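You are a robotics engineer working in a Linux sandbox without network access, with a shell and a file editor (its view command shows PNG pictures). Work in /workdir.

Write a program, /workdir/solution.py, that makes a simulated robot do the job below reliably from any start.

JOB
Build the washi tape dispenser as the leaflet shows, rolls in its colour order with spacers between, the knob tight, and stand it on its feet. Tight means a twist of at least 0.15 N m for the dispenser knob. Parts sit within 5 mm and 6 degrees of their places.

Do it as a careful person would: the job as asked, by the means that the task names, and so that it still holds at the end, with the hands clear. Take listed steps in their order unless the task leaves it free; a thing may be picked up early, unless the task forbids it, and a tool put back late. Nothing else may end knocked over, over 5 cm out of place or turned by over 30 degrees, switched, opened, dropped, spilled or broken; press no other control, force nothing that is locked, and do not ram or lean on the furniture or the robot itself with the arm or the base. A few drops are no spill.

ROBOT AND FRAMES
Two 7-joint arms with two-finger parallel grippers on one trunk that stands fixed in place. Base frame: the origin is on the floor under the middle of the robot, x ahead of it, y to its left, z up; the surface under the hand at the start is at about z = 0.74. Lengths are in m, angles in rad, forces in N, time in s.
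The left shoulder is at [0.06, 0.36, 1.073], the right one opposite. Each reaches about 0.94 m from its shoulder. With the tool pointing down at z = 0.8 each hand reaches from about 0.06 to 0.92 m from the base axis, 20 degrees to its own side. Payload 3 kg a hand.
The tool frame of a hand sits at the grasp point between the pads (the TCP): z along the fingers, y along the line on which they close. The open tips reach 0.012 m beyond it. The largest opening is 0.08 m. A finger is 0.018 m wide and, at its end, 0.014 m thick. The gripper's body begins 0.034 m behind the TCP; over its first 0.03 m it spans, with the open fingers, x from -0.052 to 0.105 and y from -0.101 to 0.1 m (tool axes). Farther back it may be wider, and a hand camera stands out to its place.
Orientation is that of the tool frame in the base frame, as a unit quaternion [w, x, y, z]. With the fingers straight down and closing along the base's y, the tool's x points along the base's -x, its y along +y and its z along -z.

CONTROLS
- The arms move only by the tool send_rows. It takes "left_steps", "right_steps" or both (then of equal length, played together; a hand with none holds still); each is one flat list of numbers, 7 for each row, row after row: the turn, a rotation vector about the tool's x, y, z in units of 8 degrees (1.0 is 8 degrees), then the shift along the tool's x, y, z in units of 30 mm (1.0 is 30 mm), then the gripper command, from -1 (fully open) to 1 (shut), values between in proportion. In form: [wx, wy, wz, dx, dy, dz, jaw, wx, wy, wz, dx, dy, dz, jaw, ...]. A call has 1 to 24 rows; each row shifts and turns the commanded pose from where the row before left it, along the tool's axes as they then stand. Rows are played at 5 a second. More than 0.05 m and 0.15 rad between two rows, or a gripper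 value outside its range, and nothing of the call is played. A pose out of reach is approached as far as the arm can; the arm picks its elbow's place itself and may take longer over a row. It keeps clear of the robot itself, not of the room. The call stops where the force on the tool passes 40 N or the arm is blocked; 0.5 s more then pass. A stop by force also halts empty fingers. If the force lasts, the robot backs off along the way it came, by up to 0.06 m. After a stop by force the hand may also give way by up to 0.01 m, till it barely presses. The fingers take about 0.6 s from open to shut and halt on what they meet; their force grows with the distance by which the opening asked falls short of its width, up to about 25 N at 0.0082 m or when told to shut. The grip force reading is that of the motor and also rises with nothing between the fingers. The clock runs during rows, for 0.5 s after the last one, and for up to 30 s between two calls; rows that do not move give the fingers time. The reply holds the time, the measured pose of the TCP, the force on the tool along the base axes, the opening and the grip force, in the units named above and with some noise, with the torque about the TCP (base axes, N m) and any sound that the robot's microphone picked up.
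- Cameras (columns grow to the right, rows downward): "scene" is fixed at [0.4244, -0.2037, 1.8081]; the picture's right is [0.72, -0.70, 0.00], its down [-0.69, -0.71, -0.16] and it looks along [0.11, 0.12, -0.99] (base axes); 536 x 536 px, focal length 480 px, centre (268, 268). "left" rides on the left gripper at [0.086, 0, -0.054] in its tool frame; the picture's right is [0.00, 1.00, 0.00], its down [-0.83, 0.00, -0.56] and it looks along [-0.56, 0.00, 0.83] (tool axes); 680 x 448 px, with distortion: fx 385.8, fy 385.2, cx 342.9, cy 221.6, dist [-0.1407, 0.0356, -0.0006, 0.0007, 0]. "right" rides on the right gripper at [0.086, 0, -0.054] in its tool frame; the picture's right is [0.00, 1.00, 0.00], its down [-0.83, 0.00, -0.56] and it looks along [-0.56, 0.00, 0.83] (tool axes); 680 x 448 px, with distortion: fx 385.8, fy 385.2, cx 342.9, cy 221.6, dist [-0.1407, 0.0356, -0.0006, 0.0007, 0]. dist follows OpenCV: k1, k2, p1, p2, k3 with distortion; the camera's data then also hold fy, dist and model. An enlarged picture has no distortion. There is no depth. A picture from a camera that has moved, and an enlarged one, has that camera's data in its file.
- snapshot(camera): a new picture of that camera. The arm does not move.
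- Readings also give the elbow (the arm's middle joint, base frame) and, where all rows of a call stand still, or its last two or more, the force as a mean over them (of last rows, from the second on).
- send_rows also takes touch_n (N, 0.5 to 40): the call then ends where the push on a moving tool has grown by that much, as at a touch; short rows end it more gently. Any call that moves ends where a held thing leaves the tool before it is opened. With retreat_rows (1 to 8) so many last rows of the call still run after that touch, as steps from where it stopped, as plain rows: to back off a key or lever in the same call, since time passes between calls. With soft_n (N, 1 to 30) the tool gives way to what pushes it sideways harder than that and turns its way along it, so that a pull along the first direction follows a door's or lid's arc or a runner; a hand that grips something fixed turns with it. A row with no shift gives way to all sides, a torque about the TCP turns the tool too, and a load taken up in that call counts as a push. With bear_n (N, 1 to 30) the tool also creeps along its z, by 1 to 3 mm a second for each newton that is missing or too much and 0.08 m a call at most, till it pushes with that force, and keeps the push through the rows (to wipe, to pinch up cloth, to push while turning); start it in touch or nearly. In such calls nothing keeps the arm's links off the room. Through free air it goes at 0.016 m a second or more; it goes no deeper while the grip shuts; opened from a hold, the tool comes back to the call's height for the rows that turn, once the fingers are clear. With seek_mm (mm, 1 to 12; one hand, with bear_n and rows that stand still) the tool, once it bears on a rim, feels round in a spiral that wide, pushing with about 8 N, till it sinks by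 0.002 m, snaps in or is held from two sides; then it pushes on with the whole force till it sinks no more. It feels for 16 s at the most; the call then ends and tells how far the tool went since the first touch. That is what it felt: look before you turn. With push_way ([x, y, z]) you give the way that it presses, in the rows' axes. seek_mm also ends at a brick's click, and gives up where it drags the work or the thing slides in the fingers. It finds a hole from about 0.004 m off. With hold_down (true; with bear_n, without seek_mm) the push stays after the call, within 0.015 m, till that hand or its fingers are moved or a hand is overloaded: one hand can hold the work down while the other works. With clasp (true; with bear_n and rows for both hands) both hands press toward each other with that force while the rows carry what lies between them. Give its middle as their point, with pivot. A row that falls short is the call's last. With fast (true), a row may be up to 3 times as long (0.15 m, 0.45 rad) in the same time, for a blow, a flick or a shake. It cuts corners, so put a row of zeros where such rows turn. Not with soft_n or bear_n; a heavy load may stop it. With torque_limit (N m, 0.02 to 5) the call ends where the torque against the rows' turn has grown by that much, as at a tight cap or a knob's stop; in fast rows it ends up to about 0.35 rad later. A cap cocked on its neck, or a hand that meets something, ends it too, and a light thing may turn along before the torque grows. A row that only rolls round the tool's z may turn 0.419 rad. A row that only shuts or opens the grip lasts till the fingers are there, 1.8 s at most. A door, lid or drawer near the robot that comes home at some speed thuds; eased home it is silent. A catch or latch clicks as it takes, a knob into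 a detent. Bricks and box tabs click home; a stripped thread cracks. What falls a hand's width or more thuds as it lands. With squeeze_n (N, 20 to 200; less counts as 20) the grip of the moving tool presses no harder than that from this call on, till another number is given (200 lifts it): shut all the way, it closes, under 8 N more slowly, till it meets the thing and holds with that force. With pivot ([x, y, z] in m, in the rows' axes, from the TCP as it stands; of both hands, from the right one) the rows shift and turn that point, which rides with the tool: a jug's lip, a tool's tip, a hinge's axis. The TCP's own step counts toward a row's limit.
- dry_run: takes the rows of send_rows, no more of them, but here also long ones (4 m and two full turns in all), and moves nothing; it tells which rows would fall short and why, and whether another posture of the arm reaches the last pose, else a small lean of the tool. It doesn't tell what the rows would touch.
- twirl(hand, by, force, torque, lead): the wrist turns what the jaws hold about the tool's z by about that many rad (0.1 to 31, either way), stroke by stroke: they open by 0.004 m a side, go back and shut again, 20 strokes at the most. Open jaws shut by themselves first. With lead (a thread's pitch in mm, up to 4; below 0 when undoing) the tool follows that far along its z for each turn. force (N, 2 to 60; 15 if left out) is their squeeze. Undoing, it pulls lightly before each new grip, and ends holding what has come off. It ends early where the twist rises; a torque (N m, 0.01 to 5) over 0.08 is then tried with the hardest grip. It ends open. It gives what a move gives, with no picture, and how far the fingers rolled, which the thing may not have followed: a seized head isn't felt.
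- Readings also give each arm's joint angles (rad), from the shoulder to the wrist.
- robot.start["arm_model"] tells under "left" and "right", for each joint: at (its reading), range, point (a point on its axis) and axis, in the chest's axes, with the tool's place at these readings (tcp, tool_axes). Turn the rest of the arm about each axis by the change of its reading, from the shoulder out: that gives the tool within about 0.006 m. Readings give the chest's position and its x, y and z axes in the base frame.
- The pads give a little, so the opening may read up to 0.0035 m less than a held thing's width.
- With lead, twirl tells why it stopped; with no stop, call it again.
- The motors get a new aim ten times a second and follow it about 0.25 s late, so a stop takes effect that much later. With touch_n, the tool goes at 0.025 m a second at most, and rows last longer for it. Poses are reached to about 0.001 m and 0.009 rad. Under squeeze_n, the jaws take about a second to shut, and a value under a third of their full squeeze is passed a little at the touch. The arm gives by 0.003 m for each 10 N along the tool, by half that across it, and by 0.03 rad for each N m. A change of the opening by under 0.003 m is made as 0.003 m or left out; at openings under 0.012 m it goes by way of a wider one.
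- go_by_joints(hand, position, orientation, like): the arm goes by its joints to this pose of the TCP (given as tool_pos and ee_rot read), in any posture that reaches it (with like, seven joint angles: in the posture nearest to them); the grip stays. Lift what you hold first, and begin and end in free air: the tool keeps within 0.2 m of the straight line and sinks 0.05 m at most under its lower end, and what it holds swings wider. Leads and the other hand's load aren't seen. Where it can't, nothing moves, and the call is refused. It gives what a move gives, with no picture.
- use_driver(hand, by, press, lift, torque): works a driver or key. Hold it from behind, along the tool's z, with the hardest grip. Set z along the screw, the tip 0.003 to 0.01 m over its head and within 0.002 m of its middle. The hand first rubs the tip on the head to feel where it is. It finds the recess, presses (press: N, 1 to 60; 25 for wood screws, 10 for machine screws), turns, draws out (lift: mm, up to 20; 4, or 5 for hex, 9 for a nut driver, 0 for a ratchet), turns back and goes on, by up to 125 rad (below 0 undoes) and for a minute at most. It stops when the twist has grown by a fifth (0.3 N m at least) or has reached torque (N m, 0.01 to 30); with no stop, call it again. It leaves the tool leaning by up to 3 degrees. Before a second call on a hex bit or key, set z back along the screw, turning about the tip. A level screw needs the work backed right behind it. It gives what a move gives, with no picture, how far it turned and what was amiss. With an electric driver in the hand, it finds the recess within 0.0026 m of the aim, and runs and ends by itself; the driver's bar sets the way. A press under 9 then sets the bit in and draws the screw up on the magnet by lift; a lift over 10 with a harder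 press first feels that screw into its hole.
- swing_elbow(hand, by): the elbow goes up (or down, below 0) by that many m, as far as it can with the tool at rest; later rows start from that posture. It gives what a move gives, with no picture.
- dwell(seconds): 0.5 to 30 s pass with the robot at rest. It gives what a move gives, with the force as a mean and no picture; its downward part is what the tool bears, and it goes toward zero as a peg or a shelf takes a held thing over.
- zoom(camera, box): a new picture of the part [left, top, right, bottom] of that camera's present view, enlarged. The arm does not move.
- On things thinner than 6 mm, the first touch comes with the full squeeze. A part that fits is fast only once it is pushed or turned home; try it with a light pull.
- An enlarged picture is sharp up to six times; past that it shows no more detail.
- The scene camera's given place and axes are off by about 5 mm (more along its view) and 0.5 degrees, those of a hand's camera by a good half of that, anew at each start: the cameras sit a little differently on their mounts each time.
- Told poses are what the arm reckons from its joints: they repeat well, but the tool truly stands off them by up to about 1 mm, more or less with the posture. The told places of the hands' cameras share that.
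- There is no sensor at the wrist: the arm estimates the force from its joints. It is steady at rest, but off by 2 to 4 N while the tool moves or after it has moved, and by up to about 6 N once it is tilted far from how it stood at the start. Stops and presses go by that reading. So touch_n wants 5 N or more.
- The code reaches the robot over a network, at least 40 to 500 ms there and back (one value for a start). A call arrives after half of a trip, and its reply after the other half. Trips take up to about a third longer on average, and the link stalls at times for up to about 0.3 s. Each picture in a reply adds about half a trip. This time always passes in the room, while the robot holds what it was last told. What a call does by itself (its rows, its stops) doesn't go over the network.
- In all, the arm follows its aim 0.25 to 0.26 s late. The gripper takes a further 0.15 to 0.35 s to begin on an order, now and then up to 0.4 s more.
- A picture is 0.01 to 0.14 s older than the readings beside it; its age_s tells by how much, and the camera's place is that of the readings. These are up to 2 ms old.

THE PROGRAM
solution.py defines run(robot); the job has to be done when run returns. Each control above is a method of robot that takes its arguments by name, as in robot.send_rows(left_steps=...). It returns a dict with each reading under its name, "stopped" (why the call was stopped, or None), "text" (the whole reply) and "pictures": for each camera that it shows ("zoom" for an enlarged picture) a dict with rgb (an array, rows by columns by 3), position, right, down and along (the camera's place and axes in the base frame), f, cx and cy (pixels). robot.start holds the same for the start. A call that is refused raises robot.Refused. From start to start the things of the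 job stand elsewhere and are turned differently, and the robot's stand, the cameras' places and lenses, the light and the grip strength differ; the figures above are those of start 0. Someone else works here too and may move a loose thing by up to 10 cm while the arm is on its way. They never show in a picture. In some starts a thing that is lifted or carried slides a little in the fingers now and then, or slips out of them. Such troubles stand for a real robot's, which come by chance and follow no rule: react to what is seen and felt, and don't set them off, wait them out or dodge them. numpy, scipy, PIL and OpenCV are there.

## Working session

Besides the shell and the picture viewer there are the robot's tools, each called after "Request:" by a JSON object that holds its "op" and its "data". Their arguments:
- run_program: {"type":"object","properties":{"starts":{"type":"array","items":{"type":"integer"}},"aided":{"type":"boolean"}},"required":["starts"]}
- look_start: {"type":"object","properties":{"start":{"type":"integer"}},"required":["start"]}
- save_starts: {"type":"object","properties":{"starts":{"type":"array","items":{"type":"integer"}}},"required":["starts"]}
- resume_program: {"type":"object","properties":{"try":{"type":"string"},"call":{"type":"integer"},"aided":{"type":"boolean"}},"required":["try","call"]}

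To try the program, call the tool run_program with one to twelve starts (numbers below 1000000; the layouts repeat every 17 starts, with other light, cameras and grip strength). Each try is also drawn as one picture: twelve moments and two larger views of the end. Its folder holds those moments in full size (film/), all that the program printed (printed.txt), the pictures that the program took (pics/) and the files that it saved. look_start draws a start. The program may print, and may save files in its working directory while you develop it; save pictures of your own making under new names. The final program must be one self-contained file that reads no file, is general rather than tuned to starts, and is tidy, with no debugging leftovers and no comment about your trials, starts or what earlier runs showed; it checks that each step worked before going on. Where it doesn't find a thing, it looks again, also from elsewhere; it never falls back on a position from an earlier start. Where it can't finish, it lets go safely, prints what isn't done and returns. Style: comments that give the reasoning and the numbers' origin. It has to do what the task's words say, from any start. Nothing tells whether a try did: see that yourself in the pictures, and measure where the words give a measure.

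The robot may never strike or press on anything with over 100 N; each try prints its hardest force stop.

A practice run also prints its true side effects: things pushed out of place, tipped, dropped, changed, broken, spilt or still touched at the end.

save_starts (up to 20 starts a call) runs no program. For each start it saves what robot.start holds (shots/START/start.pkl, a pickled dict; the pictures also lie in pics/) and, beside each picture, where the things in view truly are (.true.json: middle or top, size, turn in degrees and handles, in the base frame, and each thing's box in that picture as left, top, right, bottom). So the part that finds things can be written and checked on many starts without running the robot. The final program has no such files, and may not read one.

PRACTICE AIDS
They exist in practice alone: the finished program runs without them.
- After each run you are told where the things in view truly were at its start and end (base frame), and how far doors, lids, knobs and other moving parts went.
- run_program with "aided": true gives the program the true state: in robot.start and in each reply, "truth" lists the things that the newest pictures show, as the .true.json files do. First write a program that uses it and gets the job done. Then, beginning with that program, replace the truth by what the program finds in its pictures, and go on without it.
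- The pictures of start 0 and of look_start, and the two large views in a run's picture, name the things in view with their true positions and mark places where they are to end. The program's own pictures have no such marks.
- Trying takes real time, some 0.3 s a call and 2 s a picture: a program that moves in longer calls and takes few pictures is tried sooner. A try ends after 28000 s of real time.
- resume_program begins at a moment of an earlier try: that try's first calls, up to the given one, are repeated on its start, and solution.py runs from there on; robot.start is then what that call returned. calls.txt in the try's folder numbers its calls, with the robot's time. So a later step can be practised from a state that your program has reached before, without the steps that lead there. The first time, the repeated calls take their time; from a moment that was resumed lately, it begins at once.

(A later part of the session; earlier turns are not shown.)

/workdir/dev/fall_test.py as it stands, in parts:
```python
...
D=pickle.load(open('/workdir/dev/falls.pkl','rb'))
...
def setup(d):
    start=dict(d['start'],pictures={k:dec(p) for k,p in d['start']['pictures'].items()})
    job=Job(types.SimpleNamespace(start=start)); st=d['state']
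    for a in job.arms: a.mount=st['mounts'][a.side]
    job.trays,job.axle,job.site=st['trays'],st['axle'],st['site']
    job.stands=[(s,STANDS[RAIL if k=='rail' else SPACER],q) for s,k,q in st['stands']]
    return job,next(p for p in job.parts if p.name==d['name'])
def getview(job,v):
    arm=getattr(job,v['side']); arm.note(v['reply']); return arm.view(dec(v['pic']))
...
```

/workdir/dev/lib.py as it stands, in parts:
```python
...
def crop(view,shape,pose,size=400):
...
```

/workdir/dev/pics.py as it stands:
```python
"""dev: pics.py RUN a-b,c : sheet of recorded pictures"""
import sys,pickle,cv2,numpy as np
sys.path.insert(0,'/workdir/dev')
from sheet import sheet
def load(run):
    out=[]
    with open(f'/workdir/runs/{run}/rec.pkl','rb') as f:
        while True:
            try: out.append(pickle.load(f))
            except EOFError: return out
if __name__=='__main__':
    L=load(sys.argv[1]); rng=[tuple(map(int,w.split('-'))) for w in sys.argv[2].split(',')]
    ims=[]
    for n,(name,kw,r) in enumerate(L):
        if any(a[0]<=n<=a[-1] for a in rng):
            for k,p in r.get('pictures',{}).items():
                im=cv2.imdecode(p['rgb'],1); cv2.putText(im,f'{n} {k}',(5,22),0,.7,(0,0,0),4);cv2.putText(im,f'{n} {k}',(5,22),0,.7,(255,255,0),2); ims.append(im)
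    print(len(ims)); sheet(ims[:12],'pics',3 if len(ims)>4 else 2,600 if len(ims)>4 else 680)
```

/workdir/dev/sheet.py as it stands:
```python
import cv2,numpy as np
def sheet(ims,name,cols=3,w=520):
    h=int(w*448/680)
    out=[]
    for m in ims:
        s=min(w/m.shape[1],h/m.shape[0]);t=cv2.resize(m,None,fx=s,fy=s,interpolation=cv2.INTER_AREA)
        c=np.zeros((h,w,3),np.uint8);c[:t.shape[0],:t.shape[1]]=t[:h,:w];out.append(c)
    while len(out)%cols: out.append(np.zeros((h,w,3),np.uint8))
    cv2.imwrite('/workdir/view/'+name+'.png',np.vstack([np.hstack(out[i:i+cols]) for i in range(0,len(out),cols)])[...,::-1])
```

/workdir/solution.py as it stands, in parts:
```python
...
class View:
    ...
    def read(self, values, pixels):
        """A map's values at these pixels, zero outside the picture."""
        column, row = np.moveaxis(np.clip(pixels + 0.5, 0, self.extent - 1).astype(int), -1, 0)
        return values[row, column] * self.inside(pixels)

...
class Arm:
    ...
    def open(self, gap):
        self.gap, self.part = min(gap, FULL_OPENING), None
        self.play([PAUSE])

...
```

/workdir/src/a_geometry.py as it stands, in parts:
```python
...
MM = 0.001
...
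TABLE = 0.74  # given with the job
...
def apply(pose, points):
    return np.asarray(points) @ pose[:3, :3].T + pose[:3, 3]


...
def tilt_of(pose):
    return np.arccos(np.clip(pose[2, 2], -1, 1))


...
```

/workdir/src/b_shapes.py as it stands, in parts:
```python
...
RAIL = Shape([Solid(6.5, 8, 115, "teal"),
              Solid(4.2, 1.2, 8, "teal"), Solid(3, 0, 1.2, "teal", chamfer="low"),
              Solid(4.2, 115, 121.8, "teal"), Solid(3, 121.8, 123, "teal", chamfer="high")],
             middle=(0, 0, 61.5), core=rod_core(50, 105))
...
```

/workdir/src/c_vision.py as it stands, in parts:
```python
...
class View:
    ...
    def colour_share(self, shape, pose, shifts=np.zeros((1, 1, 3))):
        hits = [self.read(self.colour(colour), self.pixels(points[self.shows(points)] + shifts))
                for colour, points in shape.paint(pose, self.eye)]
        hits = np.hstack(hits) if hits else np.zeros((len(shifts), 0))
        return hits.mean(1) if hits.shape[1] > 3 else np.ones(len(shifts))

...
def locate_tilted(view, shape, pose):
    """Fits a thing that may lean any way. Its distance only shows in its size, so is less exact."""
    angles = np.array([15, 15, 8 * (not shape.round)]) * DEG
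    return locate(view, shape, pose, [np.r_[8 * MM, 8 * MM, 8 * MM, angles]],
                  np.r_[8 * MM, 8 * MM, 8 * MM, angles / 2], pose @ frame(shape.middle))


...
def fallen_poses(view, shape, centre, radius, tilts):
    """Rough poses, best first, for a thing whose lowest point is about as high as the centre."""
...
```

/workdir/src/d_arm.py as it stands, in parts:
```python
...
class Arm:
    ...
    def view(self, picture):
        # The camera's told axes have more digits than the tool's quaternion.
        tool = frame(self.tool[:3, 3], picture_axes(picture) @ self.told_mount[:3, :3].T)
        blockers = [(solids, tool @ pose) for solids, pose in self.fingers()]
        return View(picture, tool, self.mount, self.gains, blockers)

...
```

```bash
cd /workdir && sed -n 400,810p src/e_job.py
```

```text
                part.pose = self.spot(view, part, expected[:3, 3], 0.12)
            elif span(part.pose[:3, 3], expected[:3, 3]) < 12 * MM:
                break
        else:
            raise Retry("the part does not stay where it is seen")
        if part.shape is SIDE:
            heading += wrap(bearing(part.pose[:3, 0]) - bearing(expected[:3, 0]))
        grasp = self.grasp_pose(arm, part, heading, lift)
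        top = apply(part.pose, part.shape.cloud)[:, 2].max()
        arm.move(raised(grasp, top + FINGERTIP + 6 * MM - grasp[2, 3]))
        if not arm.feel(grasp, 5 * MM):
            raise Retry("the fingers met something on the way down")
        if not arm.close(part.width):
            raise Retry("the fingers missed the part")
        arm.part, arm.held = part, inverse(arm.tool) @ part.pose
        arm.held[1, 3] -= apply(arm.held, part.grip)[1]  # the fingers have centred it
        return arm

    def draw_tray(self, arm, part):
        """Draws the side's tray nearer by an empty pedestal if the hand could only reach the side
        leaning, with one pad above its edge. By 36 mm at most: the tray may not end 50 mm off."""
        spare = arm.spare_reach(frame(apply(part.pose, part.grip), pointing_down(0)))
        tray, azimuth = self.trays[part.tray], arm.azimuth(part.pose[:3, 3])
        pedestals = [(tray @ pose)[:3, 3] for side, _, pose in self.stands if side == part.tray]
        if spare > 4 * MM or self.tray_drawn or self.ground(part.pose[:3, 3]) == TABLE:
            return
        pedestal = min(pedestals, key=lambda place: span(place, arm.shoulder))
        # Closing along the tray's diagonal, the fingers pass between the neighbouring pedestals.
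        heading = bearing(tray[:3, 0]) + 45 * DEG
        grasp = frame(pedestal + UP * (TRAY_FLOOR + 2 * MM + FINGERTIP), pointing_down(heading))
        arm.gap = 0.056
        arm.travel(raised(grasp, 0.025))
        if not arm.feel(grasp, 5 * MM) or not arm.close(0.04):
            raise Retry("the fingers missed the tray's pedestal")
        shift = frame(-level(azimuth) * min(14 * MM - spare, 36 * MM))
        self.tray_drawn = True
        arm.feel(shift @ grasp)
        arm.open(0.056)
        shift = frame((arm.tool - grasp)[:3, 3] * [1, 1, 0])
        self.trays[part.tray], part.pose = shift @ tray, shift @ part.pose

    def put_back(self, arm):
        """Returns the held part to where it was taken from."""
        back = arm.part.pose @ inverse(arm.held)
        arm.travel(raised(back, 0.035))
        arm.correct(raised(back, 0.035), back[:3, 3], 0.5 * MM)
        arm.feel(back)
        arm.open(arm.opening + 0.012)
        arm.rise()

    def check_held(self, arm):
        if not arm.grips(arm.part.width):
            part, arm.part = arm.part, None
            self.lose(part, arm.tool[:3, 3], "the part has slipped out of the fingers")

    def measure_held(self, arm, view=None):
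        """Finds the part in the fingers. It can slide along the pads and swing between them."""
        self.check_held(arm)
        part = arm.part
        view = view or arm.look(apply(arm.tool @ arm.held, part.shape.cloud))
        spin = 0 if part.shape.round else 1.5 * DEG
        spread = [2 * MM, 0.5 * MM, 1.5 * MM, 1.5 * DEG, 4 * DEG, spin]
        reaches = [[4 * MM, 0, 4 * MM, 0, 5 * DEG, 0], [15 * MM, 0, 15 * MM, 0, 35 * DEG, 0]]
        pose, quality = locate(view, part.shape, view.tool @ arm.held, reaches, spread, view.tool)
        if quality < GOOD_FIT:
            self.put_back(arm)
            raise Retry("the part cannot be made out in the fingers")
        arm.held = inverse(view.tool) @ pose
        return view

    # Setting the axle between the trays

    def site_yaw(self):
        """Rail toward the robot: both hands can then look along the plate, and the left one can
        tip the dispenser sideways, where its wrist has most room."""
        return self.left.azimuth(self.site) + 25 * DEG

    def well_placed(self, turn=25 * DEG):
        return (span(self.axle[:3, 3], self.site) < 0.02
                and abs(wrap(bearing(self.axle[:3, 0]) - self.site_yaw())) < turn)

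    def place_axle(self, tolerance=25 * DEG):
        if self.axle is None:
            self.hunt_axle()
        if self.well_placed(tolerance):
            return
        place = self.axle[:3, 3]
        arm = min(self.arms, key=lambda arm: span(place, arm.shoulder))
        arm = self.use(self.left if self.fitted and span(place, self.left.shoulder) < 0.78 else arm)
        turn = wrap(self.site_yaw() - bearing(self.axle[:3, 0]))
        # A leaning hand keeps its camera behind it; an upright one shares the turn out evenly.
        heading = arm.azimuth(place) - 0.5 * turn
        self.inspect_axle(arm, heading)
        place, turn = self.axle[:3, 3], wrap(self.site_yaw() - bearing(self.axle[:3, 0]))
        height, width = self.axle_grip()
        grasp = arm.leaning(place + UP * height, heading)
        arm.gap = width + 0.02
        arm.move(raised(grasp, AXLE_HEIGHT + 0.03 - height))
        if not arm.feel(grasp, 5 * MM) or not arm.close(width):
            raise Retry("the fingers missed the axle")
        # Carried just clear of the cloth and the trays' rims, it stays upright should it slip.
        way = np.linspace(place, self.site, 8)
        lift = 16 * MM if self.tray_distance(way).min() < 0.068 else 3 * MM
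        poses = [frame((self.site - place) * share) @ turned(grasp, place, UP * turn * share)
                 for share in np.linspace(0, 1, 2 + int(abs(turn) / (100 * DEG)))]
        carried = arm.move(*(raised(pose, lift) for pose in poses), step=0.015)
        if carried:
            arm.feel(poses[-1])
        self.axle = standing(arm.tool @ inverse(grasp) @ self.axle)
        arm.open(width + 0.02)
        self.inspect_axle(arm, arm.azimuth(self.axle[:3, 3]))
        if not self.well_placed(tolerance):
            raise Retry("the axle is not yet in its place")

    def axle_grip(self):
        """Height and width of the best hold on the axle as far as it is built."""
        shapes = [part.shape for part in self.fitted]
        if KNOB in shapes:
            return 142.5 * MM, KNOB_WIDTH
        if SIDE in shapes:
            return 139 * MM, 6 * MM  # the stud
        if len(shapes) > 8:
            return 129.5 * MM, 12 * MM  # the neck
        return 109 * MM, 28.6 * MM  # the column, with the stud 7 mm short of the palm

    # Fitting a part

    def fit(self, part):
        arm = next((arm for arm in self.arms if arm.part is part), None)
        if arm is None:
            # A part lost over the axle may have fallen into place.
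            if part.pose is None and part.lost_at is not None:
                over_axle = span(part.lost_at, self.axle[:3, 3]) < 0.08
                if over_axle and self.is_seated(self.arm_for(self.axle[:3, 3]), part):
                    return
            if part.shape is not KNOB:  # until then, side and rail lie loose
                self.place_axle()
            arm = self.fetch(part)
        self.check_held(arm)
        if part.is_ring:
            self.thread(arm)
        else:
            {RAIL: self.insert_rail, SIDE: self.lay_side, KNOB: self.start_knob}[part.shape](arm)
        arm.open(part.width + 0.014)
        if not self.is_seated(arm, part):
            self.lose(part, self.axle[:3, 3], "the part is not in its seat")

    def is_seated(self, arm, part):
        """Looks whether the part sits in its place, and if so counts it as fitted."""
        shape = part.shape.behind(shifted(AXLE.solids + self.seated(), -part.seat[:3, 3]))
        tilt, turn = 2 * DEG * (part.shape is RAIL), 2 * DEG * (part.shape is SIDE)
        facing = arm.azimuth(self.axle[:3, 3]) if part.is_ring else bearing(self.axle[:3, 0])
        self.fitted.append(part)
        for heading in (facing, facing - 50 * DEG, facing + 50 * DEG):
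            arm.travel(arm.leaning(self.axle[:3, 3] + UP * 0.195 - 0.02 * level(heading), heading))
            view = arm.look(apply(self.axle, AXLE.cloud))
            if heading != facing:  # perhaps the part is on, but the axle has been nudged
                self.see_axle(view)
            seat = self.axle @ part.seat
            pose, quality = locate(view, shape, seat, [[2 * MM, 2 * MM, 4 * MM, tilt, tilt, turn]],
                                   [MM, MM, 2 * MM, DEG, DEG, turn / 2])
            error = apply(pose, shape.middle) - apply(seat, shape.middle)
            # Seen from above, a height is much less certain than a place.
            if quality > GOOD_FIT and np.linalg.norm(error / [3, 3, 6]) < MM:
                return True
        self.fitted.pop()
        return False

    def tool_for(self, arm, seat, heading):
        """The tool pose that holds the part at this pose; round parts may be turned any way."""
        if arm.part.shape.round:
            axes = pointing_down(heading)
            axis = axes @ arm.held[:3, 2]
            axes = rotation_by(turn_onto(axis * np.sign(axis[2]), UP)) @ axes
            middle = arm.part.shape.middle
            return frame(apply(seat, middle) - axes @ apply(arm.held, middle), axes)
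        return seat @ inverse(arm.held)

    def present(self, arm, heading, height, advance=0.0):
        """Carries the part to a height over its seat and a little beyond it, so that the camera
        sees past it, and measures the axle from there. Returns the view."""
        for _ in range(3):
            over = frame(UP * height + advance * level(heading)) @ self.axle @ arm.part.seat
            goal = self.tool_for(arm, over, heading)
            if not arm.can_take(goal):
                break
            arm.travel(goal)
            before = self.axle
            view = self.measure_held(arm, arm.look())
            view.blockers.append((arm.part.shape.solids, view.tool @ arm.held))
            if self.see_axle(view):
                return view
            fits = find(view, self.dispenser(), before, 0.12)
            if not fits:
                break
            self.axle = standing(fits[0][0])
        self.put_back(arm)
        self.hunt_axle()
        raise Retry("the axle has moved")

    def close_up(self, arm, shape, pose, points=None):
        """A finer measure of a seat, from an enlarged picture of it or of these points of it."""
        view = arm.look(apply(pose, shape.cloud if points is None else points), 8 * MM)
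        view.blockers.append((arm.part.shape.solids, view.tool @ arm.held))
        turn, tilt = DEG * (not shape.round), 0.3 * DEG * (shape is RAIL)
        pose, quality = locate(view, shape, pose, [[2 * MM, 2 * MM, 0, 0, 0, 2 * turn]],
                               [MM, MM, 0.3 * MM, tilt, tilt, turn])
        if quality < GOOD_FIT:
            raise Retry("the seat cannot be made out")
        return pose

    def line_up(self, arm, seat, heading, height):
        """Holds the part at a height straight over the seat, as measured in the fingers there."""
        over = raised(seat, height)
        for _ in range(3):
            goal = self.tool_for(arm, over, heading)
            arm.move(goal, step=0.02)
            self.measure_held(arm)
            needed = self.tool_for(arm, over, heading)
            if np.linalg.norm(apply(needed @ inverse(goal), over[:3, 3]) - over[:3, 3]) < 3 * MM:
                break
        arm.move(needed)
        arm.correct(needed, over[:3, 3], 0.35 * MM)

    def lower(self, arm, depth, step=2 * MM):
        """Lowers the part until it touches. Returns how much of the depth is left."""
        bottom = arm.tool[2, 3] - depth
        arm.feel(raised(arm.aim, -depth), step)
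        self.check_held(arm)
        return arm.tool[2, 3] - bottom

    def thread(self, arm):
        """Passes a ring over the axle as far as the palm allows; it slides the rest of the way."""
        part, heading = arm.part, arm.azimuth(self.axle[:3, 3])
        if part.shape is SPACER:  # white like the cloth, it only shows against a tray
            heading = bearing(self.trays[self.other(arm).side][:3, 3] - self.axle[:3, 3])
        top = AXLE_HEIGHT - part.seat[2, 3]
        self.present(arm, heading, top + 0.035, 0.01)
        seat = self.axle @ part.seat
        # The stud may come within 3 mm of the palm, which begins 34 mm behind the grasp point.
        stud_depth = (arm.held[2, 3] + 31 * MM) / abs(arm.held[2, 2])
        above_shoulder, release = 119 * MM - part.seat[2, 3], max(top - stud_depth, MM)
        goal = self.tool_for(arm, raised(seat, above_shoulder), heading)
        arm.move(raised(goal, 0.025), goal, step=0.02)
        arm.correct(goal, goal[:3, 3], 0.8 * MM)
        if self.lower(arm, above_shoulder - release, 4 * MM) > 3 * MM:
            raise Retry("the ring caught on the axle's shoulder")

    def insert_rail(self, arm):
        part = arm.part
        heading = bearing(-self.axle[:3, :3] @ part.seat[:3, 3])  # rolls behind, not in the way
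        self.present(arm, heading, AXLE_HEIGHT + 0.02)
        if not arm.feel(self.tool_for(arm, raised(self.axle @ part.seat, 0.03), heading), 5 * MM):
            raise Retry("the rail met something on the way down")
        self.measure_held(arm)
        self.axle = self.close_up(arm, Shape([BASE], self.seated() + [COLUMN]), self.axle)
        self.line_up(arm, self.axle @ part.seat, heading, 11 * MM)
        if self.lower(arm, 11 * MM) > 3 * MM:
            raise Retry("the rail missed its hole")

    def lay_side(self, arm):
        part, rail = arm.part, self.fitted[-1]
        heading = heading_of(self.axle @ part.seat @ inverse(arm.held))
        self.present(arm, heading, 0.135, 0.008)  # the plate hides all that is nearer
        neck = self.close_up(arm, Shape(AXLE_TOP, self.seated()), self.axle)
        pose = self.close_up(arm, RAIL, self.axle @ rail.seat, RAIL.cloud[RAIL.cloud[:, 2] > 0.07])
        # Both holes share what the rail's top and the neck are off their nominal distance.
        ends = np.array([neck[:3, 3], apply(pose, [0, 0, 0.119])])
        yaw = bearing(ends[1] - ends[0]) - bearing(rail.seat[:3, 3])
        seat = upright([*ends.mean(0)[:2], TABLE], yaw) @ frame(-rail.seat[:3, 3] * [0.5, 0.5, 0])
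        self.line_up(arm, seat @ part.seat, heading, 22 * MM)
        if self.lower(arm, 22 * MM) > 3 * MM:
            raise Retry("the side caught on the neck or the rail")

    def start_knob(self, arm):
        """Sets the knob on the stud, where its thread takes hold 4.5 mm down."""
        part, heading = arm.part, arm.azimuth(self.axle[:3, 3])
        self.present(arm, heading, 0.04, 0.03)
        stud = self.close_up(arm, Shape(AXLE_TOP[3:], self.seated()), self.axle)
        self.line_up(arm, stud @ part.seat, heading, 7 * MM)
        if self.lower(arm, 8 * MM, 1.5 * MM) > 4 * MM:
            raise Retry("the knob missed the stud")

    # Tightening

    def tighten(self):
        """Screws the knob down in strokes, pressing so that the cloth holds the dispenser still.

        The cloth holds about 0.014 N m for each newton, and then lets the dispenser turn along.
        Under a light press that tells that the knob is home. When it happens under 14 to 20 N,
        the knob has taken 0.2 to 0.3 N m, and as it can never take much more, the thread is safe.
        The arm's own torque reading is too noisy for this.
        """
        self.place_axle(np.pi)
        arm = self.use(self.left)
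        self.inspect_axle(arm, bearing(self.axle[:3, 0]))
        arm.gap = KNOB_WIDTH + 0.012
        grasp = self.turning_grasp(arm, heading_of(arm.aim))
        arm.move(raised(grasp, 0.025))
        if not arm.feel(grasp, 5 * MM):
            raise Retry("the fingers met something on the way down")
        for _ in range(12):  # the thread takes six turns, which are eight strokes
            along, _ = self.stroke(arm, 11, 280 * DEG)
            if along > 30 * DEG:  # it creeps by up to 15 deg while the knob still runs
                along, press = self.stroke(arm, 20, 30 * DEG)
                if along > 6 * DEG and press >= 14:
                    self.fitted[-1].seat = frame(UP * SIDE_TOP)
                    return
        raise Retry("the knob does not come tight")

    def turning_grasp(self, arm, heading):
        """The fingertips stay 8 mm over the side, as they may slide down the knob when pressing."""
        return arm.leaning(self.axle[:3, 3] + UP * (SIDE_TOP + 8 * MM + FINGERTIP), heading)

    def stroke(self, arm, press, angle):
        """Grips the knob, presses (N) and turns it. Returns how far the dispenser turned along,
        and how hard the hand still pressed on the knob at the end."""
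        def clear_of_side():  # fingertips on the side would drive that instead of the knob
            return arm.tool[2, 3] - FINGERTIP > TABLE + SIDE_TOP + 2 * MM

        # The stroke lies in the middle of the wrist's range.
        grasp = self.turning_grasp(arm, arm.azimuth(self.axle[:3, 3]) + angle / 2 - 40 * DEG)
        arm.play(arm.rows(arm.aim, grasp, 0.02, arm.spin_to(grasp)))
        if not arm.close(KNOB_WIDTH, 200):
            raise Retry("the fingers missed the knob")
        idle = arm.push
        for _ in range(3):
            missing = press - (arm.push - idle)
            if missing > 2 and clear_of_side():  # arm and pads together give by 0.6 mm for 1 N
                arm.move(raised(arm.aim, -missing * 0.6 * MM), step=3 * MM)
        done = clear_of_side() and arm.play([np.r_[0, 0, 0, 0, 0, angle / 12]] * 12)
        press = arm.push - idle if done and clear_of_side() else 0
        arm.move(raised(arm.aim, grasp[2, 3] - arm.aim[2, 3]))
        arm.open(KNOB_WIDTH + 0.012)
        seat = self.fitted[-2].seat
        knob = shifted(KNOB.solids, self.fitted[-1].seat[:3, 3] - seat[:3, 3])
        side, quality = locate_resting(arm.look(), Shape(SIDE.solids, knob), self.axle @ seat,
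                                       8 * MM, np.pi)
        if quality < GOOD_FIT:
            raise Retry("the side cannot be made out")
        before, self.axle = self.axle, standing(side)
        return abs(wrap(bearing(self.axle[:3, 0]) - bearing(before[:3, 0]))), press

    # Standing it up

    def stand(self):
        """Tips the dispenser over its base plate's foot edge, holding it by the knob.

        The hand leans by 52 deg at first and by 38 deg the other way at the end, which keeps
        the palm off the table. Swivelling by 55 deg on the way keeps both ends within reach.
        """
        self.place_axle(12 * DEG)
        arm = self.use(self.left)
        self.inspect_axle(arm, bearing(self.axle[:3, 0]))
        heading = bearing(-self.axle[:3, 1])
        grasp = frame(self.axle[:3, 3] + UP * 143.5 * MM, pointing_down(heading, 52 * DEG))
        arm.gap = 0.05
        arm.travel(grasp @ frame([0, 0, -0.04]))
        if not arm.feel(grasp, 5 * MM) or not arm.close(KNOB_WIDTH, 200):
            raise Retry("the fingers missed the knob")
        held = inverse(grasp) @ self.axle
        end = np.array([max(self.site[0], self.front + 0.09), self.middle_of_gap(), TABLE])
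        swivel = wrap(arm.azimuth(end) - 120 * DEG - heading)
        poses = [self.tipped(share, swivel, end) for share in np.linspace(0, 1, 25)]
        rows = [row for start, goal in zip(poses, poses[1:])
                for row in arm.rows(start @ inverse(held), goal @ inverse(held), 0.02)]
        arm.play(rows)
        arm.open(0.05)
        arm.move(arm.aim @ frame([0, 0, -0.05]))
        arm.rise()
        if not self.is_standing(poses[-1]):
            self.hunt_axle()
            raise Retry("the dispenser has dropped back on its base plate")

    def middle_of_gap(self):
        places = self.site + lattice([0, 0.06, 0], 5 * MM)
        return places[self.tray_distance(places).argmax(), 1]

    def tipped(self, share, swivel, end):
        """The axle's pose part of the way over. The foot edge stays on the table and glides back
        once the weight has passed over it, so that the dispenser ends centred on the end point."""
        foot = apply(self.axle, [0, -FOOT, 0])
        pose = turned(self.axle, foot, self.axle[:3, 0] * share * np.pi / 2)
        pose = turned(pose, foot, UP * swivel * share)
        last_foot = end - 0.065 * level(bearing(-self.axle[:3, 1]) + swivel)
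        return frame((last_foot - foot) * share ** 2) @ pose

    def is_standing(self, pose):
        shape = self.dispenser()
        for view, _ in itertools.islice(self.lookouts(apply(pose, UP * 0.07)), 3):
            _, quality = locate_resting(view, Shape(shape.solids, shape.covers, (0, 0, 70)), pose,
                                        0.03, 20 * DEG)
            if quality > GOOD_FIT:
                return True
        return False


def run(robot):
    job = Job(robot)
    try:
        job.build()
    except (Failure, robot.Refused) as trouble:
        print(f"Stopped: {trouble}. Not done: {'; '.join(name for name, _ in job.todo)}.")
    job.finish()
```

```bash
cd /workdir && cat dev/fall_test.py dev/drop_test.py dev/lib.py dev/sub.py && ls runs | tail -30 && nproc
```

```text
"""dev: fall_test.py FILTER VIEW : find_fallen on the recorded drops"""
import sys,glob,pickle,time,types
src=''.join(open(f).read() for f in sorted(glob.glob('/workdir/src/[a-y]_*.py')))
exec(compile(src,'/tmp/cur.py','exec'))
np.set_printoptions(precision=1,suppress=True,linewidth=200); cv2.setNumThreads(1)
sys.path.insert(0,'/workdir/dev')
from sheet import sheet
lib=open('/workdir/dev/lib.py').read(); exec(lib[lib.index('def overlay'):])
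D=pickle.load(open('/workdir/dev/falls.pkl','rb'))
def dec(p): return dict(p,rgb=cv2.imdecode(p['rgb'],1))
def setup(d):
    start=dict(d['start'],pictures={k:dec(p) for k,p in d['start']['pictures'].items()})
    job=Job(types.SimpleNamespace(start=start)); st=d['state']
    for a in job.arms: a.mount=st['mounts'][a.side]
    job.trays,job.axle,job.site=st['trays'],st['axle'],st['site']
    job.stands=[(s,STANDS[RAIL if k=='rail' else SPACER],q) for s,k,q in st['stands']]
    return job,next(p for p in job.parts if p.name==d['name'])
def getview(job,v):
    arm=getattr(job,v['side']); arm.note(v['reply']); return arm.view(dec(v['pic']))
def one(i):
    d=D[i]; job,part=setup(d); true=np.array(d['true']['centre'])
    v=d['views'][int(sys.argv[2])]; view=getview(job,v)
    # like things that lie elsewhere are known to the program
    others=[np.array(t['centre']) for t in v['truth'] if 'disc' in t['name'] and np.linalg.norm(t['centre']-true)>.002] if part.shape is SPACER else []
    for p,o in zip([p for p in job.parts if p.shape is SPACER and p is not part],others): p.pose=frame(o-[0,0,.0015])
    t=time.process_time(); centre=apply(view.camera,[0,0,(view.eye[2]-TABLE)/-view.camera[2,2]])
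    pose=job.spot(view,part,*((centre,0.2) if sys.argv[2]=='0' else (true+[.005,.005,0],0.06))); t=time.process_time()-t
    tag=f"{i} {d['run'][9:]} {d['name']} z{true[2]*1e3:.0f} t{d['true']['tilt']}"
    if pose is None:
        px=view.pixels(true).astype(int); im=np.ascontiguousarray(cv2.resize(cv2.getRectSubPix(view.picture['rgb'],(170,112),tuple(map(float,px))),(680,448)))
        return tag+f" NONE {t:.0f}s",True,im
    mid=apply(pose,[-.0125,-.002,.0045] if part.shape is SIDE else part.shape.middle); e=(mid-true)*1e3
    tl=np.degrees(tilt_of(pose)); tt=d['true']['tilt']
    if part.shape not in(KNOB,SIDE): tl,tt=min(tl,180-tl),min(tt,180-tt)
    return tag+f" err {e} tilt {tl:.0f} q {view.quality(part.shape,pose):.2f} {t:.0f}s",np.linalg.norm(e)>5 or abs(tl-tt)>8,crop(view,part.shape,pose)
if __name__=='__main__':
    from multiprocessing import Pool
    idx=[i for i,d in enumerate(D) if eval(sys.argv[1],dict(i=i,name=d['name'],t=d['true']['tilt']))]
    ims=[]
    with Pool(2) as P:
        for line,bad,im in P.imap(one,idx):
            print(line,'  <<<<<' if bad else '',flush=True)
            if bad: cv2.putText(im,line[:30],(5,25),0,.7,(0,0,255),2); ims.append(im)
    if ims: sheet(ims[:12],'rep',3 if len(ims)>4 else 2,500)


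# ---- dev: drop parts on the way and record how they land
def run(robot):
    import builtins
    _R[0] = _Recorder(robot)
    log = open("log.txt", "w"); _print = builtins.print
    def p(*a, **k):
        _print(*a, **k, file=log); log.flush()
        if str(a[0]).startswith("DROP"): _print(*a)
    globals()["print"] = p
    job = Job(_R[0]); job.todo = job.todo[:2]; job.build()
    rng = np.random.default_rng(int(abs(job.site[0]) * 1e7) % 100000)
    names = ["pink roll", "spacer 1", "green roll", "spacer 2", "side", "spacer 3", "knob", "purple roll", "rail"]
    states = []
    for name in names:
        part = next(q for q in job.parts if q.name == name)
        try:
            arm = job.fetch(part)
            origin = part.pose[:3, 3].copy()
            heading = arm.azimuth(job.axle[:3, 3]) if part.shape is not SIDE else heading_of(job.axle @ part.seat @ inverse(arm.held))
            h = max(AXLE_HEIGHT - part.seat[2, 3] + 0.035, 0.04)
            goal = job.tool_for(arm, raised(job.axle @ part.seat, h), heading)
            goal = frame(np.r_[rng.normal(size=2) * 0.008, 0]) @ goal
            start = raised(arm.aim, arm.clear_height() - arm.aim[2, 3])
            rows = arm.rows(arm.aim, start, STRIDE) + [PAUSE] + arm.rows(start, raised(goal, max(0, arm.clear_height() - goal[2, 3])), STRIDE, arm.spin_to(goal)) + [PAUSE] * 4
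            k = int(rng.integers(3, len(rows)))
            rows = rows[:k + 5]
            if len(rows) > 24: arm.play(rows[:len(rows) - 24]); k -= len(rows) - 24; rows = rows[-24:]
            steps = [float(v) for i, row in enumerate(rows) for v in (*row[3:] / ROW_TURN, *row[:3] / ROW_SHIFT, 1 if i < k - 2 else -1)]
            r = _R[0].send_rows(**{arm.side + "_steps": steps}); arm.note(r); arm.aim = arm.tool.copy(); arm.open(0.08)
            at = arm.tool[:3, 3].copy(); part.pose = None
            pos = None
            for view, spot in itertools.islice(job.lookouts((at + origin) / 2), 5):
                ts = [t for t in _R[0].truth if name.split()[0 if not name.startswith("sp") else 0] in t["name"]]
                if name.startswith("sp"): ts = [t for t in ts if "disc" in t["name"] and (abs(t["centre"][2] - .7535) > .0012 or t["tilt"] > 1 or all(span(np.array(t["centre"]), (job.trays[s] @ q)[:3, 3]) > .004 for s, _, q in job.stands)) and all(np.linalg.norm(np.array(t["centre"]) - o) > .003 for o in states)]
                if ts: pos = np.array(ts[0]["centre"]); break
            if pos is None: print("DROP", name, "not seen"); continue
            states.append(pos)
            a2 = job.arm_for(pos); first = _R[0].n
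            for d, turn in ((0.3, 0), (0.2, 0), (0.2, 70), (0.2, -70)):
                pose = a2.looking_at(pos, d, a2.azimuth(pos) + turn * DEG)
                if a2.can_take(pose) and (d > .25 or span(pose[:3, 3], job.axle[:3, 3]) > .13): a2.travel(pose); a2.look()
            print("DROP", name, f"row {k}/{len(rows)} calls {first}-{_R[0].n} z {pos[2]*1e3:.1f} tilt {ts[0]['tilt']} from axle {span(pos, job.axle[:3,3])*1e3:.0f} ground {job.ground(pos)}")
        except (Retry, Failure) as e:
            print("DROP", name, "failed", e); job.withdraw()
    _pickle.dump(dict(mounts={a.side: a.mount for a in job.arms}, gains={a.side: a.gains for a in job.arms}, trays=job.trays, axle=job.axle, site=job.site, stands=[(s, "rail" if sh is STANDS[RAIL] else "spacer", q) for s, sh, q in job.stands]), open("state.pkl", "wb"))
"""dev: loads the concatenated sources"""
import glob,sys,pickle,json,time
src=''.join(open(f).read() for f in sorted(glob.glob('/workdir/src/[a-y]_*.py')))
open('/tmp/all.py','w').write(src)
exec(compile(src,'/tmp/all.py','exec'))
from sheet import sheet
np.set_printoptions(precision=4,suppress=True,linewidth=200)
def overlay(view,items,im=None,k=1):
    im=view.picture['rgb'].copy() if im is None else im
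    if k!=1 and im.shape[1]==view.extent[0]: im=cv2.resize(im,None,fx=k,fy=k,interpolation=cv2.INTER_CUBIC)
    for shape,pose in items:
        P,_,_=view.outline(shape,pose)
        for u in view.pixels(P): cv2.circle(im,tuple(int(round(((v+.5)*k-.5)*16)) for v in u),14,(255,0,0),-1,cv2.LINE_AA,4)
    return im
def crop(view,shape,pose,size=400):
    q=view.quality(shape,pose);P,_,_=view.outline(shape,pose)
    if len(P)<2: return view.picture['rgb']
    u=view.pixels(P);c=(u.max(0)+u.min(0))/2;h=(u.max(0)-u.min(0)).max()/2*1.15+4;k=size/2/h
    im=cv2.warpAffine(view.picture['rgb'],np.array([[k,0,size*.76-k*c[0]],[0,k,size/2-k*c[1]]]),(int(size*1.52),size),flags=cv2.INTER_CUBIC)
    P,N,_=view.outline(shape,pose);S=view.outline(shape,pose,True)[0]
    f=view.read(view.orientation(max(1,round(.3*MM/view.pixel_size(P.mean(0))))),view.pixels(P))*N.conj()**2
    m=f.real>np.maximum(.7*abs(f),.1);S={tuple(x) for x in S.round(7)};s=np.array([tuple(x) in S for x in P.round(7)])
    for p,a,b in zip((view.pixels(P)-c)*k+[size*.76,size/2],m,s):
        cv2.circle(im,tuple(int(round(v*16)) for v in p),22,((0,255,0) if a else (255,0,0)) if b else ((0,255,255) if a else (0,0,255)),-1,cv2.LINE_AA,4)
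    cv2.putText(im,'%.2f'%q,(5,20),0,.7,(0,0,0),4);cv2.putText(im,'%.2f'%q,(5,20),0,.7,(255,255,0),2)
    return im
from pics import load as load_log
SHAPES=dict(ROLLS,spacer=SPACER,rail=RAIL,side=SIDE,knob=KNOB,axle=AXLE)
_logs={}
def cases(run,caller=None,shape=None):
    """yields (record, view) of a collected run"""
    if run not in _logs: _logs[run]=load_log(run)
    L=_logs[run];seen=set()
    for r in pickle.load(open(f'/workdir/runs/{run}/fits.pkl','rb')):
        if caller and r['caller']!=caller or shape and r['shape'] not in shape or (r['n'],r['shape']) in seen: continue
        seen.add((r['n'],r['shape']))
        n=r['n']
        while not L[n][2].get('pictures'): n-=1
        p=dict(list(L[n][2]['pictures'].values())[0]);p['rgb']=cv2.imdecode(p['rgb'],1)
        a=Arm.__new__(Arm);a.opening=r['opening']
        yield r,View(p,r['tool'],r['mount'],r['gains'],[(s,r['tool']@T) for s,T in a.fingers()])
def true_of(r,point):
    return min(r['truth'],key=lambda t:np.linalg.norm(np.array(t['centre'])-point))
def ortho(T): return frame(T[:3,3],Rotation.from_matrix(T[:3,:3]).as_matrix())
_cases=cases
def cases(*a,**k):
    for r,v in _cases(*a,**k):
        for key in ('tool','mount','guess','fit','held'):
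            if r[key] is not None: r[key]=ortho(r[key])
        yield r,View(v.picture,r['tool'],r['mount'],r['gains'],[(s,ortho(T)) for s,T in v.blockers])
def sub(f,a,b):
    f='/workdir/src/'+f
    s=open(f).read(); assert s.count(a)==1,(f,a,s.count(a)); open(f,'w').write(s.replace(a,b))
014_start14
014_start16
014_start3
014_start7
014_start8
014_start9
015_start5
015_start9
016_start1
016_start11
016_start12
016_start15
016_start16
016_start17
016_start2
016_start4
016_start5
016_start6
016_start7
016_start9
017_start0
017_start1
017_start10
017_start2
017_start3
017_start4
017_start6
017_start7
017_start8
017_start9
2
```

```bash
cd /workdir && cat keep/src_016/[a-y]_*.py > solution.py && python -c "import ast;ast.parse(open('solution.py').read())" && (timeout 550 python dev/fall_test.py "name=='rail'" -1)
```

```text
7 0 rail z820 t22 err [ 1.  -5.1 -4.3] tilt 19 q 0.86 8s   <<<<<
16 1 rail z747 t90 NONE 7s   <<<<<
23 10 rail z755 t100 NONE 6s   <<<<<
32 2 rail z747 t90 NONE 8s   <<<<<
40 3 rail z754 t98 err [ 0.8  1.4 -0.3] tilt 82 q 0.95 4s 
47 4 rail z819 t21 err [ 0.6 -3.1 -3.1] tilt 20 q 0.88 9s 
55 6 rail z746 t90 err [-0.6 -0.1  1.9] tilt 88 q 0.81 13s 
63 7 rail z819 t17 err [ 1.5 -2.3 -2.5] tilt 17 q 0.93 2s 
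72 8 rail z751 t90 NONE 10s   <<<<<
78 9 rail z752 t96 NONE 11s   <<<<<
```

Request:
{"op": "run_program", "data": {"starts": [100]}}

```text
start 100: the program ran to its end; ended at 371 s after 232 calls; force stops 0; side effects: none; picture: runs/018_start100/film.png
truly, at the start (base frame, m): dispenser axle middle [0.735, 0.135, 0.808], turned 148.0 degrees; pink washi roll middle [0.767, 0.371, 0.751], turned -92.0 degrees; spacer disc middle [0.714, -0.087, 0.753], turned -93.0 degrees; orange washi roll middle [0.69, 0.454, 0.751], turned -92.0 degrees; spacer disc middle [0.71, -0.167, 0.753], turned -93.0 degrees; yellow washi roll middle [0.764, 0.291, 0.751], turned -92.0 degrees; spacer disc middle [0.706, -0.247, 0.753], turned -93.0 degrees; green washi roll middle [0.684, 0.294, 0.751], turned -92.0 degrees; spacer disc middle [0.794, -0.091, 0.753], turned -93.0 degrees; blue washi roll middle [0.77, 0.451, 0.751], turned -92.0 degrees; spacer disc middle [0.79, -0.171, 0.753], turned -93.0 degrees; purple washi roll middle [0.687, 0.374, 0.751], turned -92.0 degrees; tape rail middle [0.851, 0.418, 0.809], turned -92.0 degrees; dispenser side middle [0.872, -0.17, 0.756], turned 177.0 degrees; dispenser knob middle [0.848, 0.323, 0.753], turned -92.0 degrees; grey tape tray middle [0.769, 0.371, 0.757], turned -92.0 degrees
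truly, at the end (base frame, m): dispenser axle middle [0.703, 0.053, 0.808], turned -90.0 degrees; pink washi roll middle [0.716, 0.055, 0.756], turned -118.0 degrees; spacer disc middle [0.716, 0.055, 0.765], turned -55.0 degrees; orange washi roll middle [0.716, 0.055, 0.774], turned -77.0 degrees; spacer disc middle [0.716, 0.054, 0.801], turned -18.0 degrees; yellow washi roll middle [0.716, 0.055, 0.792], turned -82.0 degrees; spacer disc middle [0.716, 0.054, 0.837], turned -42.0 degrees; green washi roll middle [0.716, 0.055, 0.81], turned -81.0 degrees; spacer disc middle [0.716, 0.054, 0.783], turned -64.0 degrees; blue washi roll middle [0.716, 0.055, 0.828], turned -79.0 degrees; spacer disc middle [0.716, 0.054, 0.819], turned -26.0 degrees; purple washi roll middle [0.716, 0.055, 0.846], turned -118.0 degrees; tape rail middle [0.851, 0.433, 0.819], turned -104.0 degrees; dispenser side middle [0.872, -0.17, 0.756], turned 177.0 degrees; dispenser knob middle [0.847, 0.323, 0.753], turned -92.0 degrees; grey tape tray middle [0.769, 0.371, 0.757], turned -92.0 degrees
Trying again to fit the rail: the arm was stopped on its way.
Trying again to fit the rail: the part has slipped out of the fingers.
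Stopped: the rail was not found. Not done: fit the rail; fit the side; fit the knob; tighten the knob; stand the dispenser on its feet.
```

```bash
cd /workdir && ls runs/018_start100 runs/018_start100/film && tail -32 runs/018_start100/calls.txt | cut -c1-330
```

```text
runs/018_start100:
calls.txt
film
film.png
pics
printed.txt
solution.py

runs/018_start100/film:
00_0s.png
01_19s.png
02_45s.png
03_65s.png
04_92s.png
05_110s.png
06_144s.png
07_173s.png
08_216s.png
09_255s.png
10_318s.png
11_371s.png
201 331.8 s snapshot
202 333.3 s send_rows
203 333.4 s snapshot
204 336.0 s send_rows
205 336.0 s snapshot
206 338.8 s send_rows
207 338.9 s snapshot
208 342.0 s send_rows
209 342.1 s snapshot
210 344.9 s send_rows
211 344.9 s snapshot
212 346.8 s send_rows
213 346.9 s snapshot
214 351.4 s send_rows
215 351.4 s snapshot
216 353.9 s send_rows
217 353.9 s snapshot
218 355.7 s send_rows
219 355.8 s snapshot
220 359.2 s send_rows
221 360.5 s send_rows
222 360.6 s snapshot
223 362.2 s send_rows
224 362.3 s snapshot
225 364.0 s send_rows
226 364.1 s snapshot
227 366.9 s send_rows
228 367.0 s snapshot
229 368.7 s send_rows
230 368.7 s snapshot
231 370.4 s send_rows
232 370.5 s snapshot
```

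View /workdir/runs/018_start100/film.png

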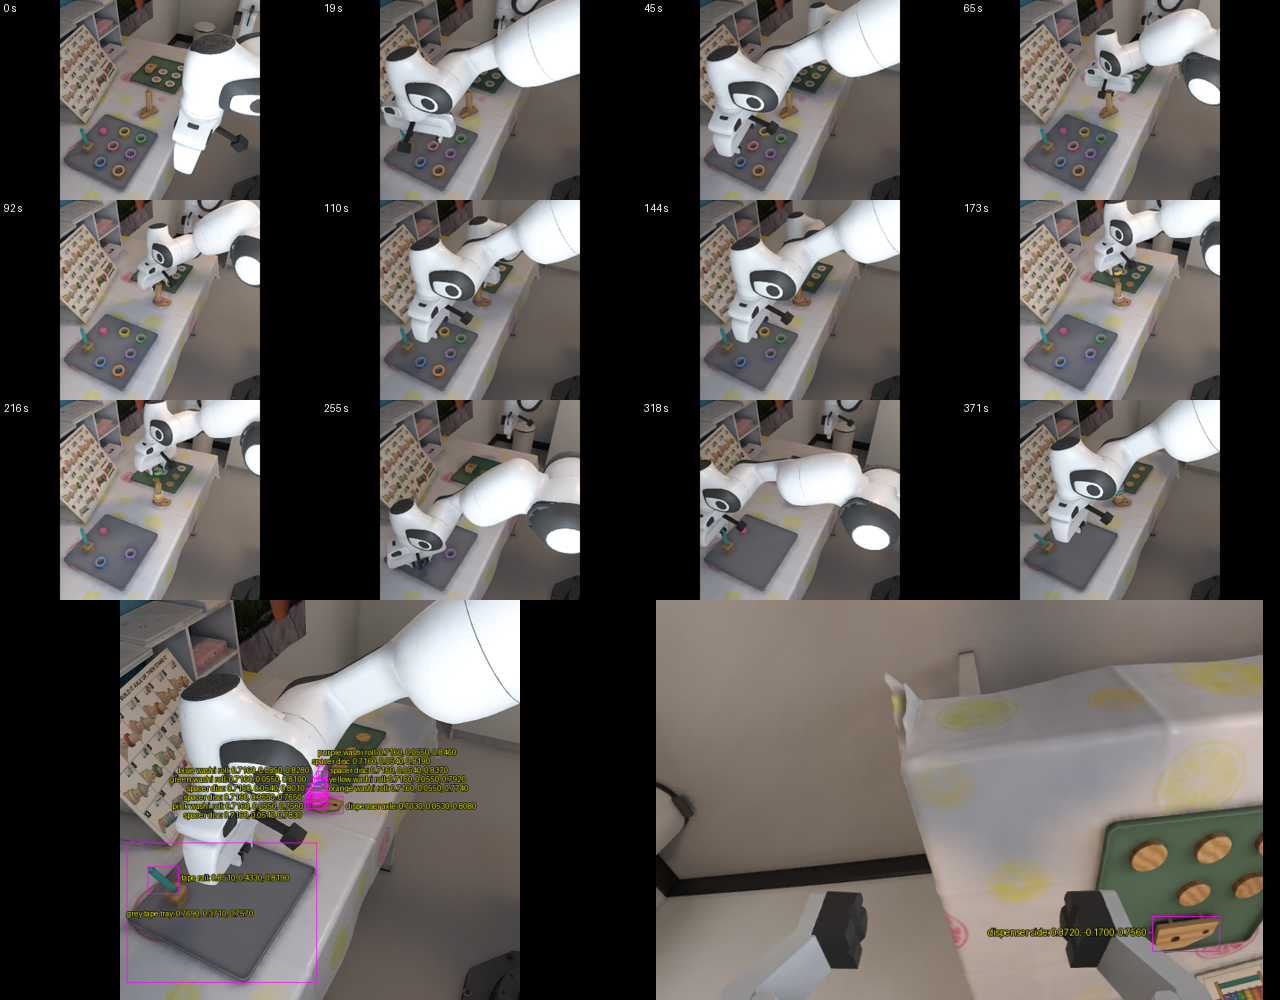

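```bash
cd /workdir; sed -n 188,201p runs/018_start100/calls.txt; ls runs/018_start100/pics | tail -50 | head -20; cat dev/slides.py | head -30
```

```text
188 314.3 s send_rows
189 316.2 s send_rows
190 318.0 s send_rows
191 319.8 s send_rows
192 320.7 s send_rows
193 321.7 s send_rows
194 323.2 s send_rows
195 323.3 s snapshot
196 325.2 s send_rows
197 325.3 s snapshot
198 327.8 s send_rows
199 327.9 s snapshot
200 331.7 s send_rows
201 331.8 s snapshot
199_right.json
199_right.png
205_zoom.json
205_zoom.png
208_left.json
208_left.png
214_left.json
214_left.png
219_zoom.json
219_zoom.png
221_left.json
221_left.png
230_left.json
230_left.png
232_left.json
232_left.png
234_left.json
234_left.png
236_left.json
236_left.png
"""dev: slides.py RUNPREFIX : in-hand offsets over 2 mm or 4 deg"""
import sys,glob,re,numpy as np
for d in sorted(glob.glob(f'/workdir/runs/{sys.argv[1]}*')):
    part=None;out=[]
    for l in open(d+'/log.txt'):
        m=re.match(r'\[(\d+) t=(\d+).*plan_grasp (.*?) \[',l)
        if m: part=m[3]
        m=re.match(r'\[(\d+) t=(\d+).*measure_held \[(.*?)\] axis \[(.*?)\]',l)
        if m:
            o=np.array(m[3].split(),float);a=np.array(m[4].split(),float)
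            if abs(o).max()>2 or abs(a).max()>4: out.append(f"{m[1]}:{part} {o} {a}")
    print(d.split('/')[-1],' | '.join(out))
```

View /workdir/view/rep.png

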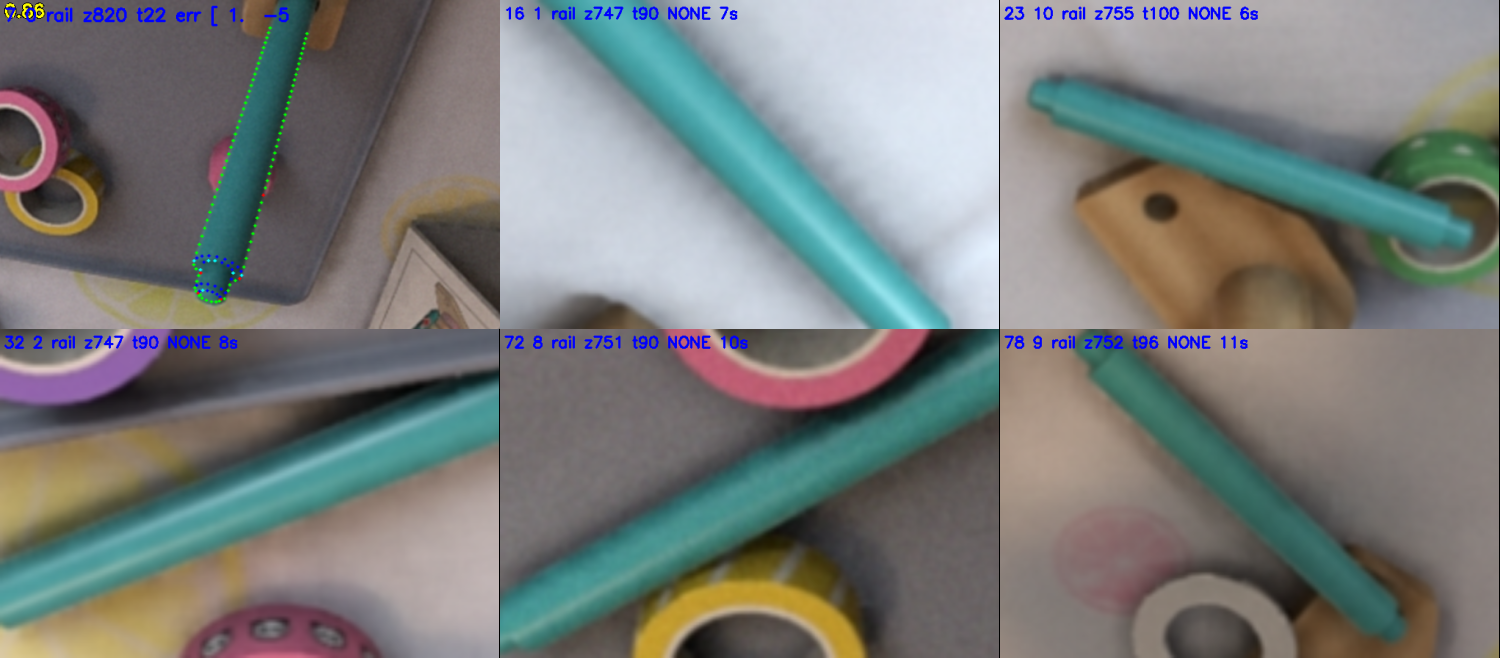

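```bash
cd /workdir && cat > dev/fall_dbg.py <<'E'
import sys
args=sys.argv[1:]; sys.argv=['x','0',args[1]]
__name__='dbg'
exec(open('/workdir/dev/fall_test.py').read())
ims=[]
for i in map(int,args[0].split(',')):
    d=D[i]; job,part=setup(d); true=np.array(d['true']['centre']); view=getview(job,d['views'][int(args[1])])
    G=fallen_poses(view,RAIL,np.r_[true[:2],TABLE+2*MM],0.06,(90,))
    out=[]
    for g in G[:3]:
        pose,q=locate_tilted(view,RAIL,g)
        out.append((q,pose)); print(i,'guess',(apply(g,RAIL.middle)-true)*1e3,'fit',(apply(pose,RAIL.middle)-true)*1e3,'tilt',np.degrees(tilt_of(pose)).round(),'q',round(q,2),'col',view.colour_share(RAIL,pose))
    ims.append(crop(view,RAIL,min(out,key=lambda o:np.linalg.norm(apply(o[1],RAIL.middle)-true))[1],600))
sheet(ims,'rep',2,800)
E
python dev/fall_dbg.py 16,23,32,72 -1
```

```text
16 guess [0.  0.  1.5] fit [ 2.3  2.7 -6.5] tilt 86.0 q 0.83 col [1.]
16 guess [ 0.  20.   1.5] fit [ 4.6 10.3 -9.8] tilt 88.0 q 0.72 col [1.]
16 guess [ 4.  40.   1.5] fit [  7.3  27.  -12.2] tilt 105.0 q 0.56 col [1.]
23 guess [ 4.  -0.  -6.6] fit [ 0.8 -0.1 -1.5] tilt 99.0 q 0.67 col [1.]
23 guess [20.  12.  -6.6] fit [14.7  9.3 -2.8] tilt 72.0 q 0.64 col [0.9]
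23 guess [-16.  -16.   -6.5] fit [ -3.3 -10.2 -10.2] tilt 111.0 q 0.39 col [1.]
32 guess [0.  0.  1.5] fit [ 0.2 -1.  -1.2] tilt 91.0 q 0.7 col [0.9]
32 guess [20.   8.   1.5] fit [6.5 4.  2.7] tilt 99.0 q 0.51 col [1.]
32 guess [-24.   -8.    1.4] fit [-13.8 -10.9  -8.3] tilt 103.0 q 0.61 col [1.]
72 guess [ 0.   0.  -2.5] fit [ 0.9 -2.3 -3.6] tilt 92.0 q 0.64 col [1.]
72 guess [16.  12.  -2.5] fit [ 5.5  3.3 -0.5] tilt 99.0 q 0.58 col [1.]
72 guess [-20.  -16.   -2.6] fit [-10.4 -13.3  -7.1] tilt 103.0 q 0.61 col [1.]
```

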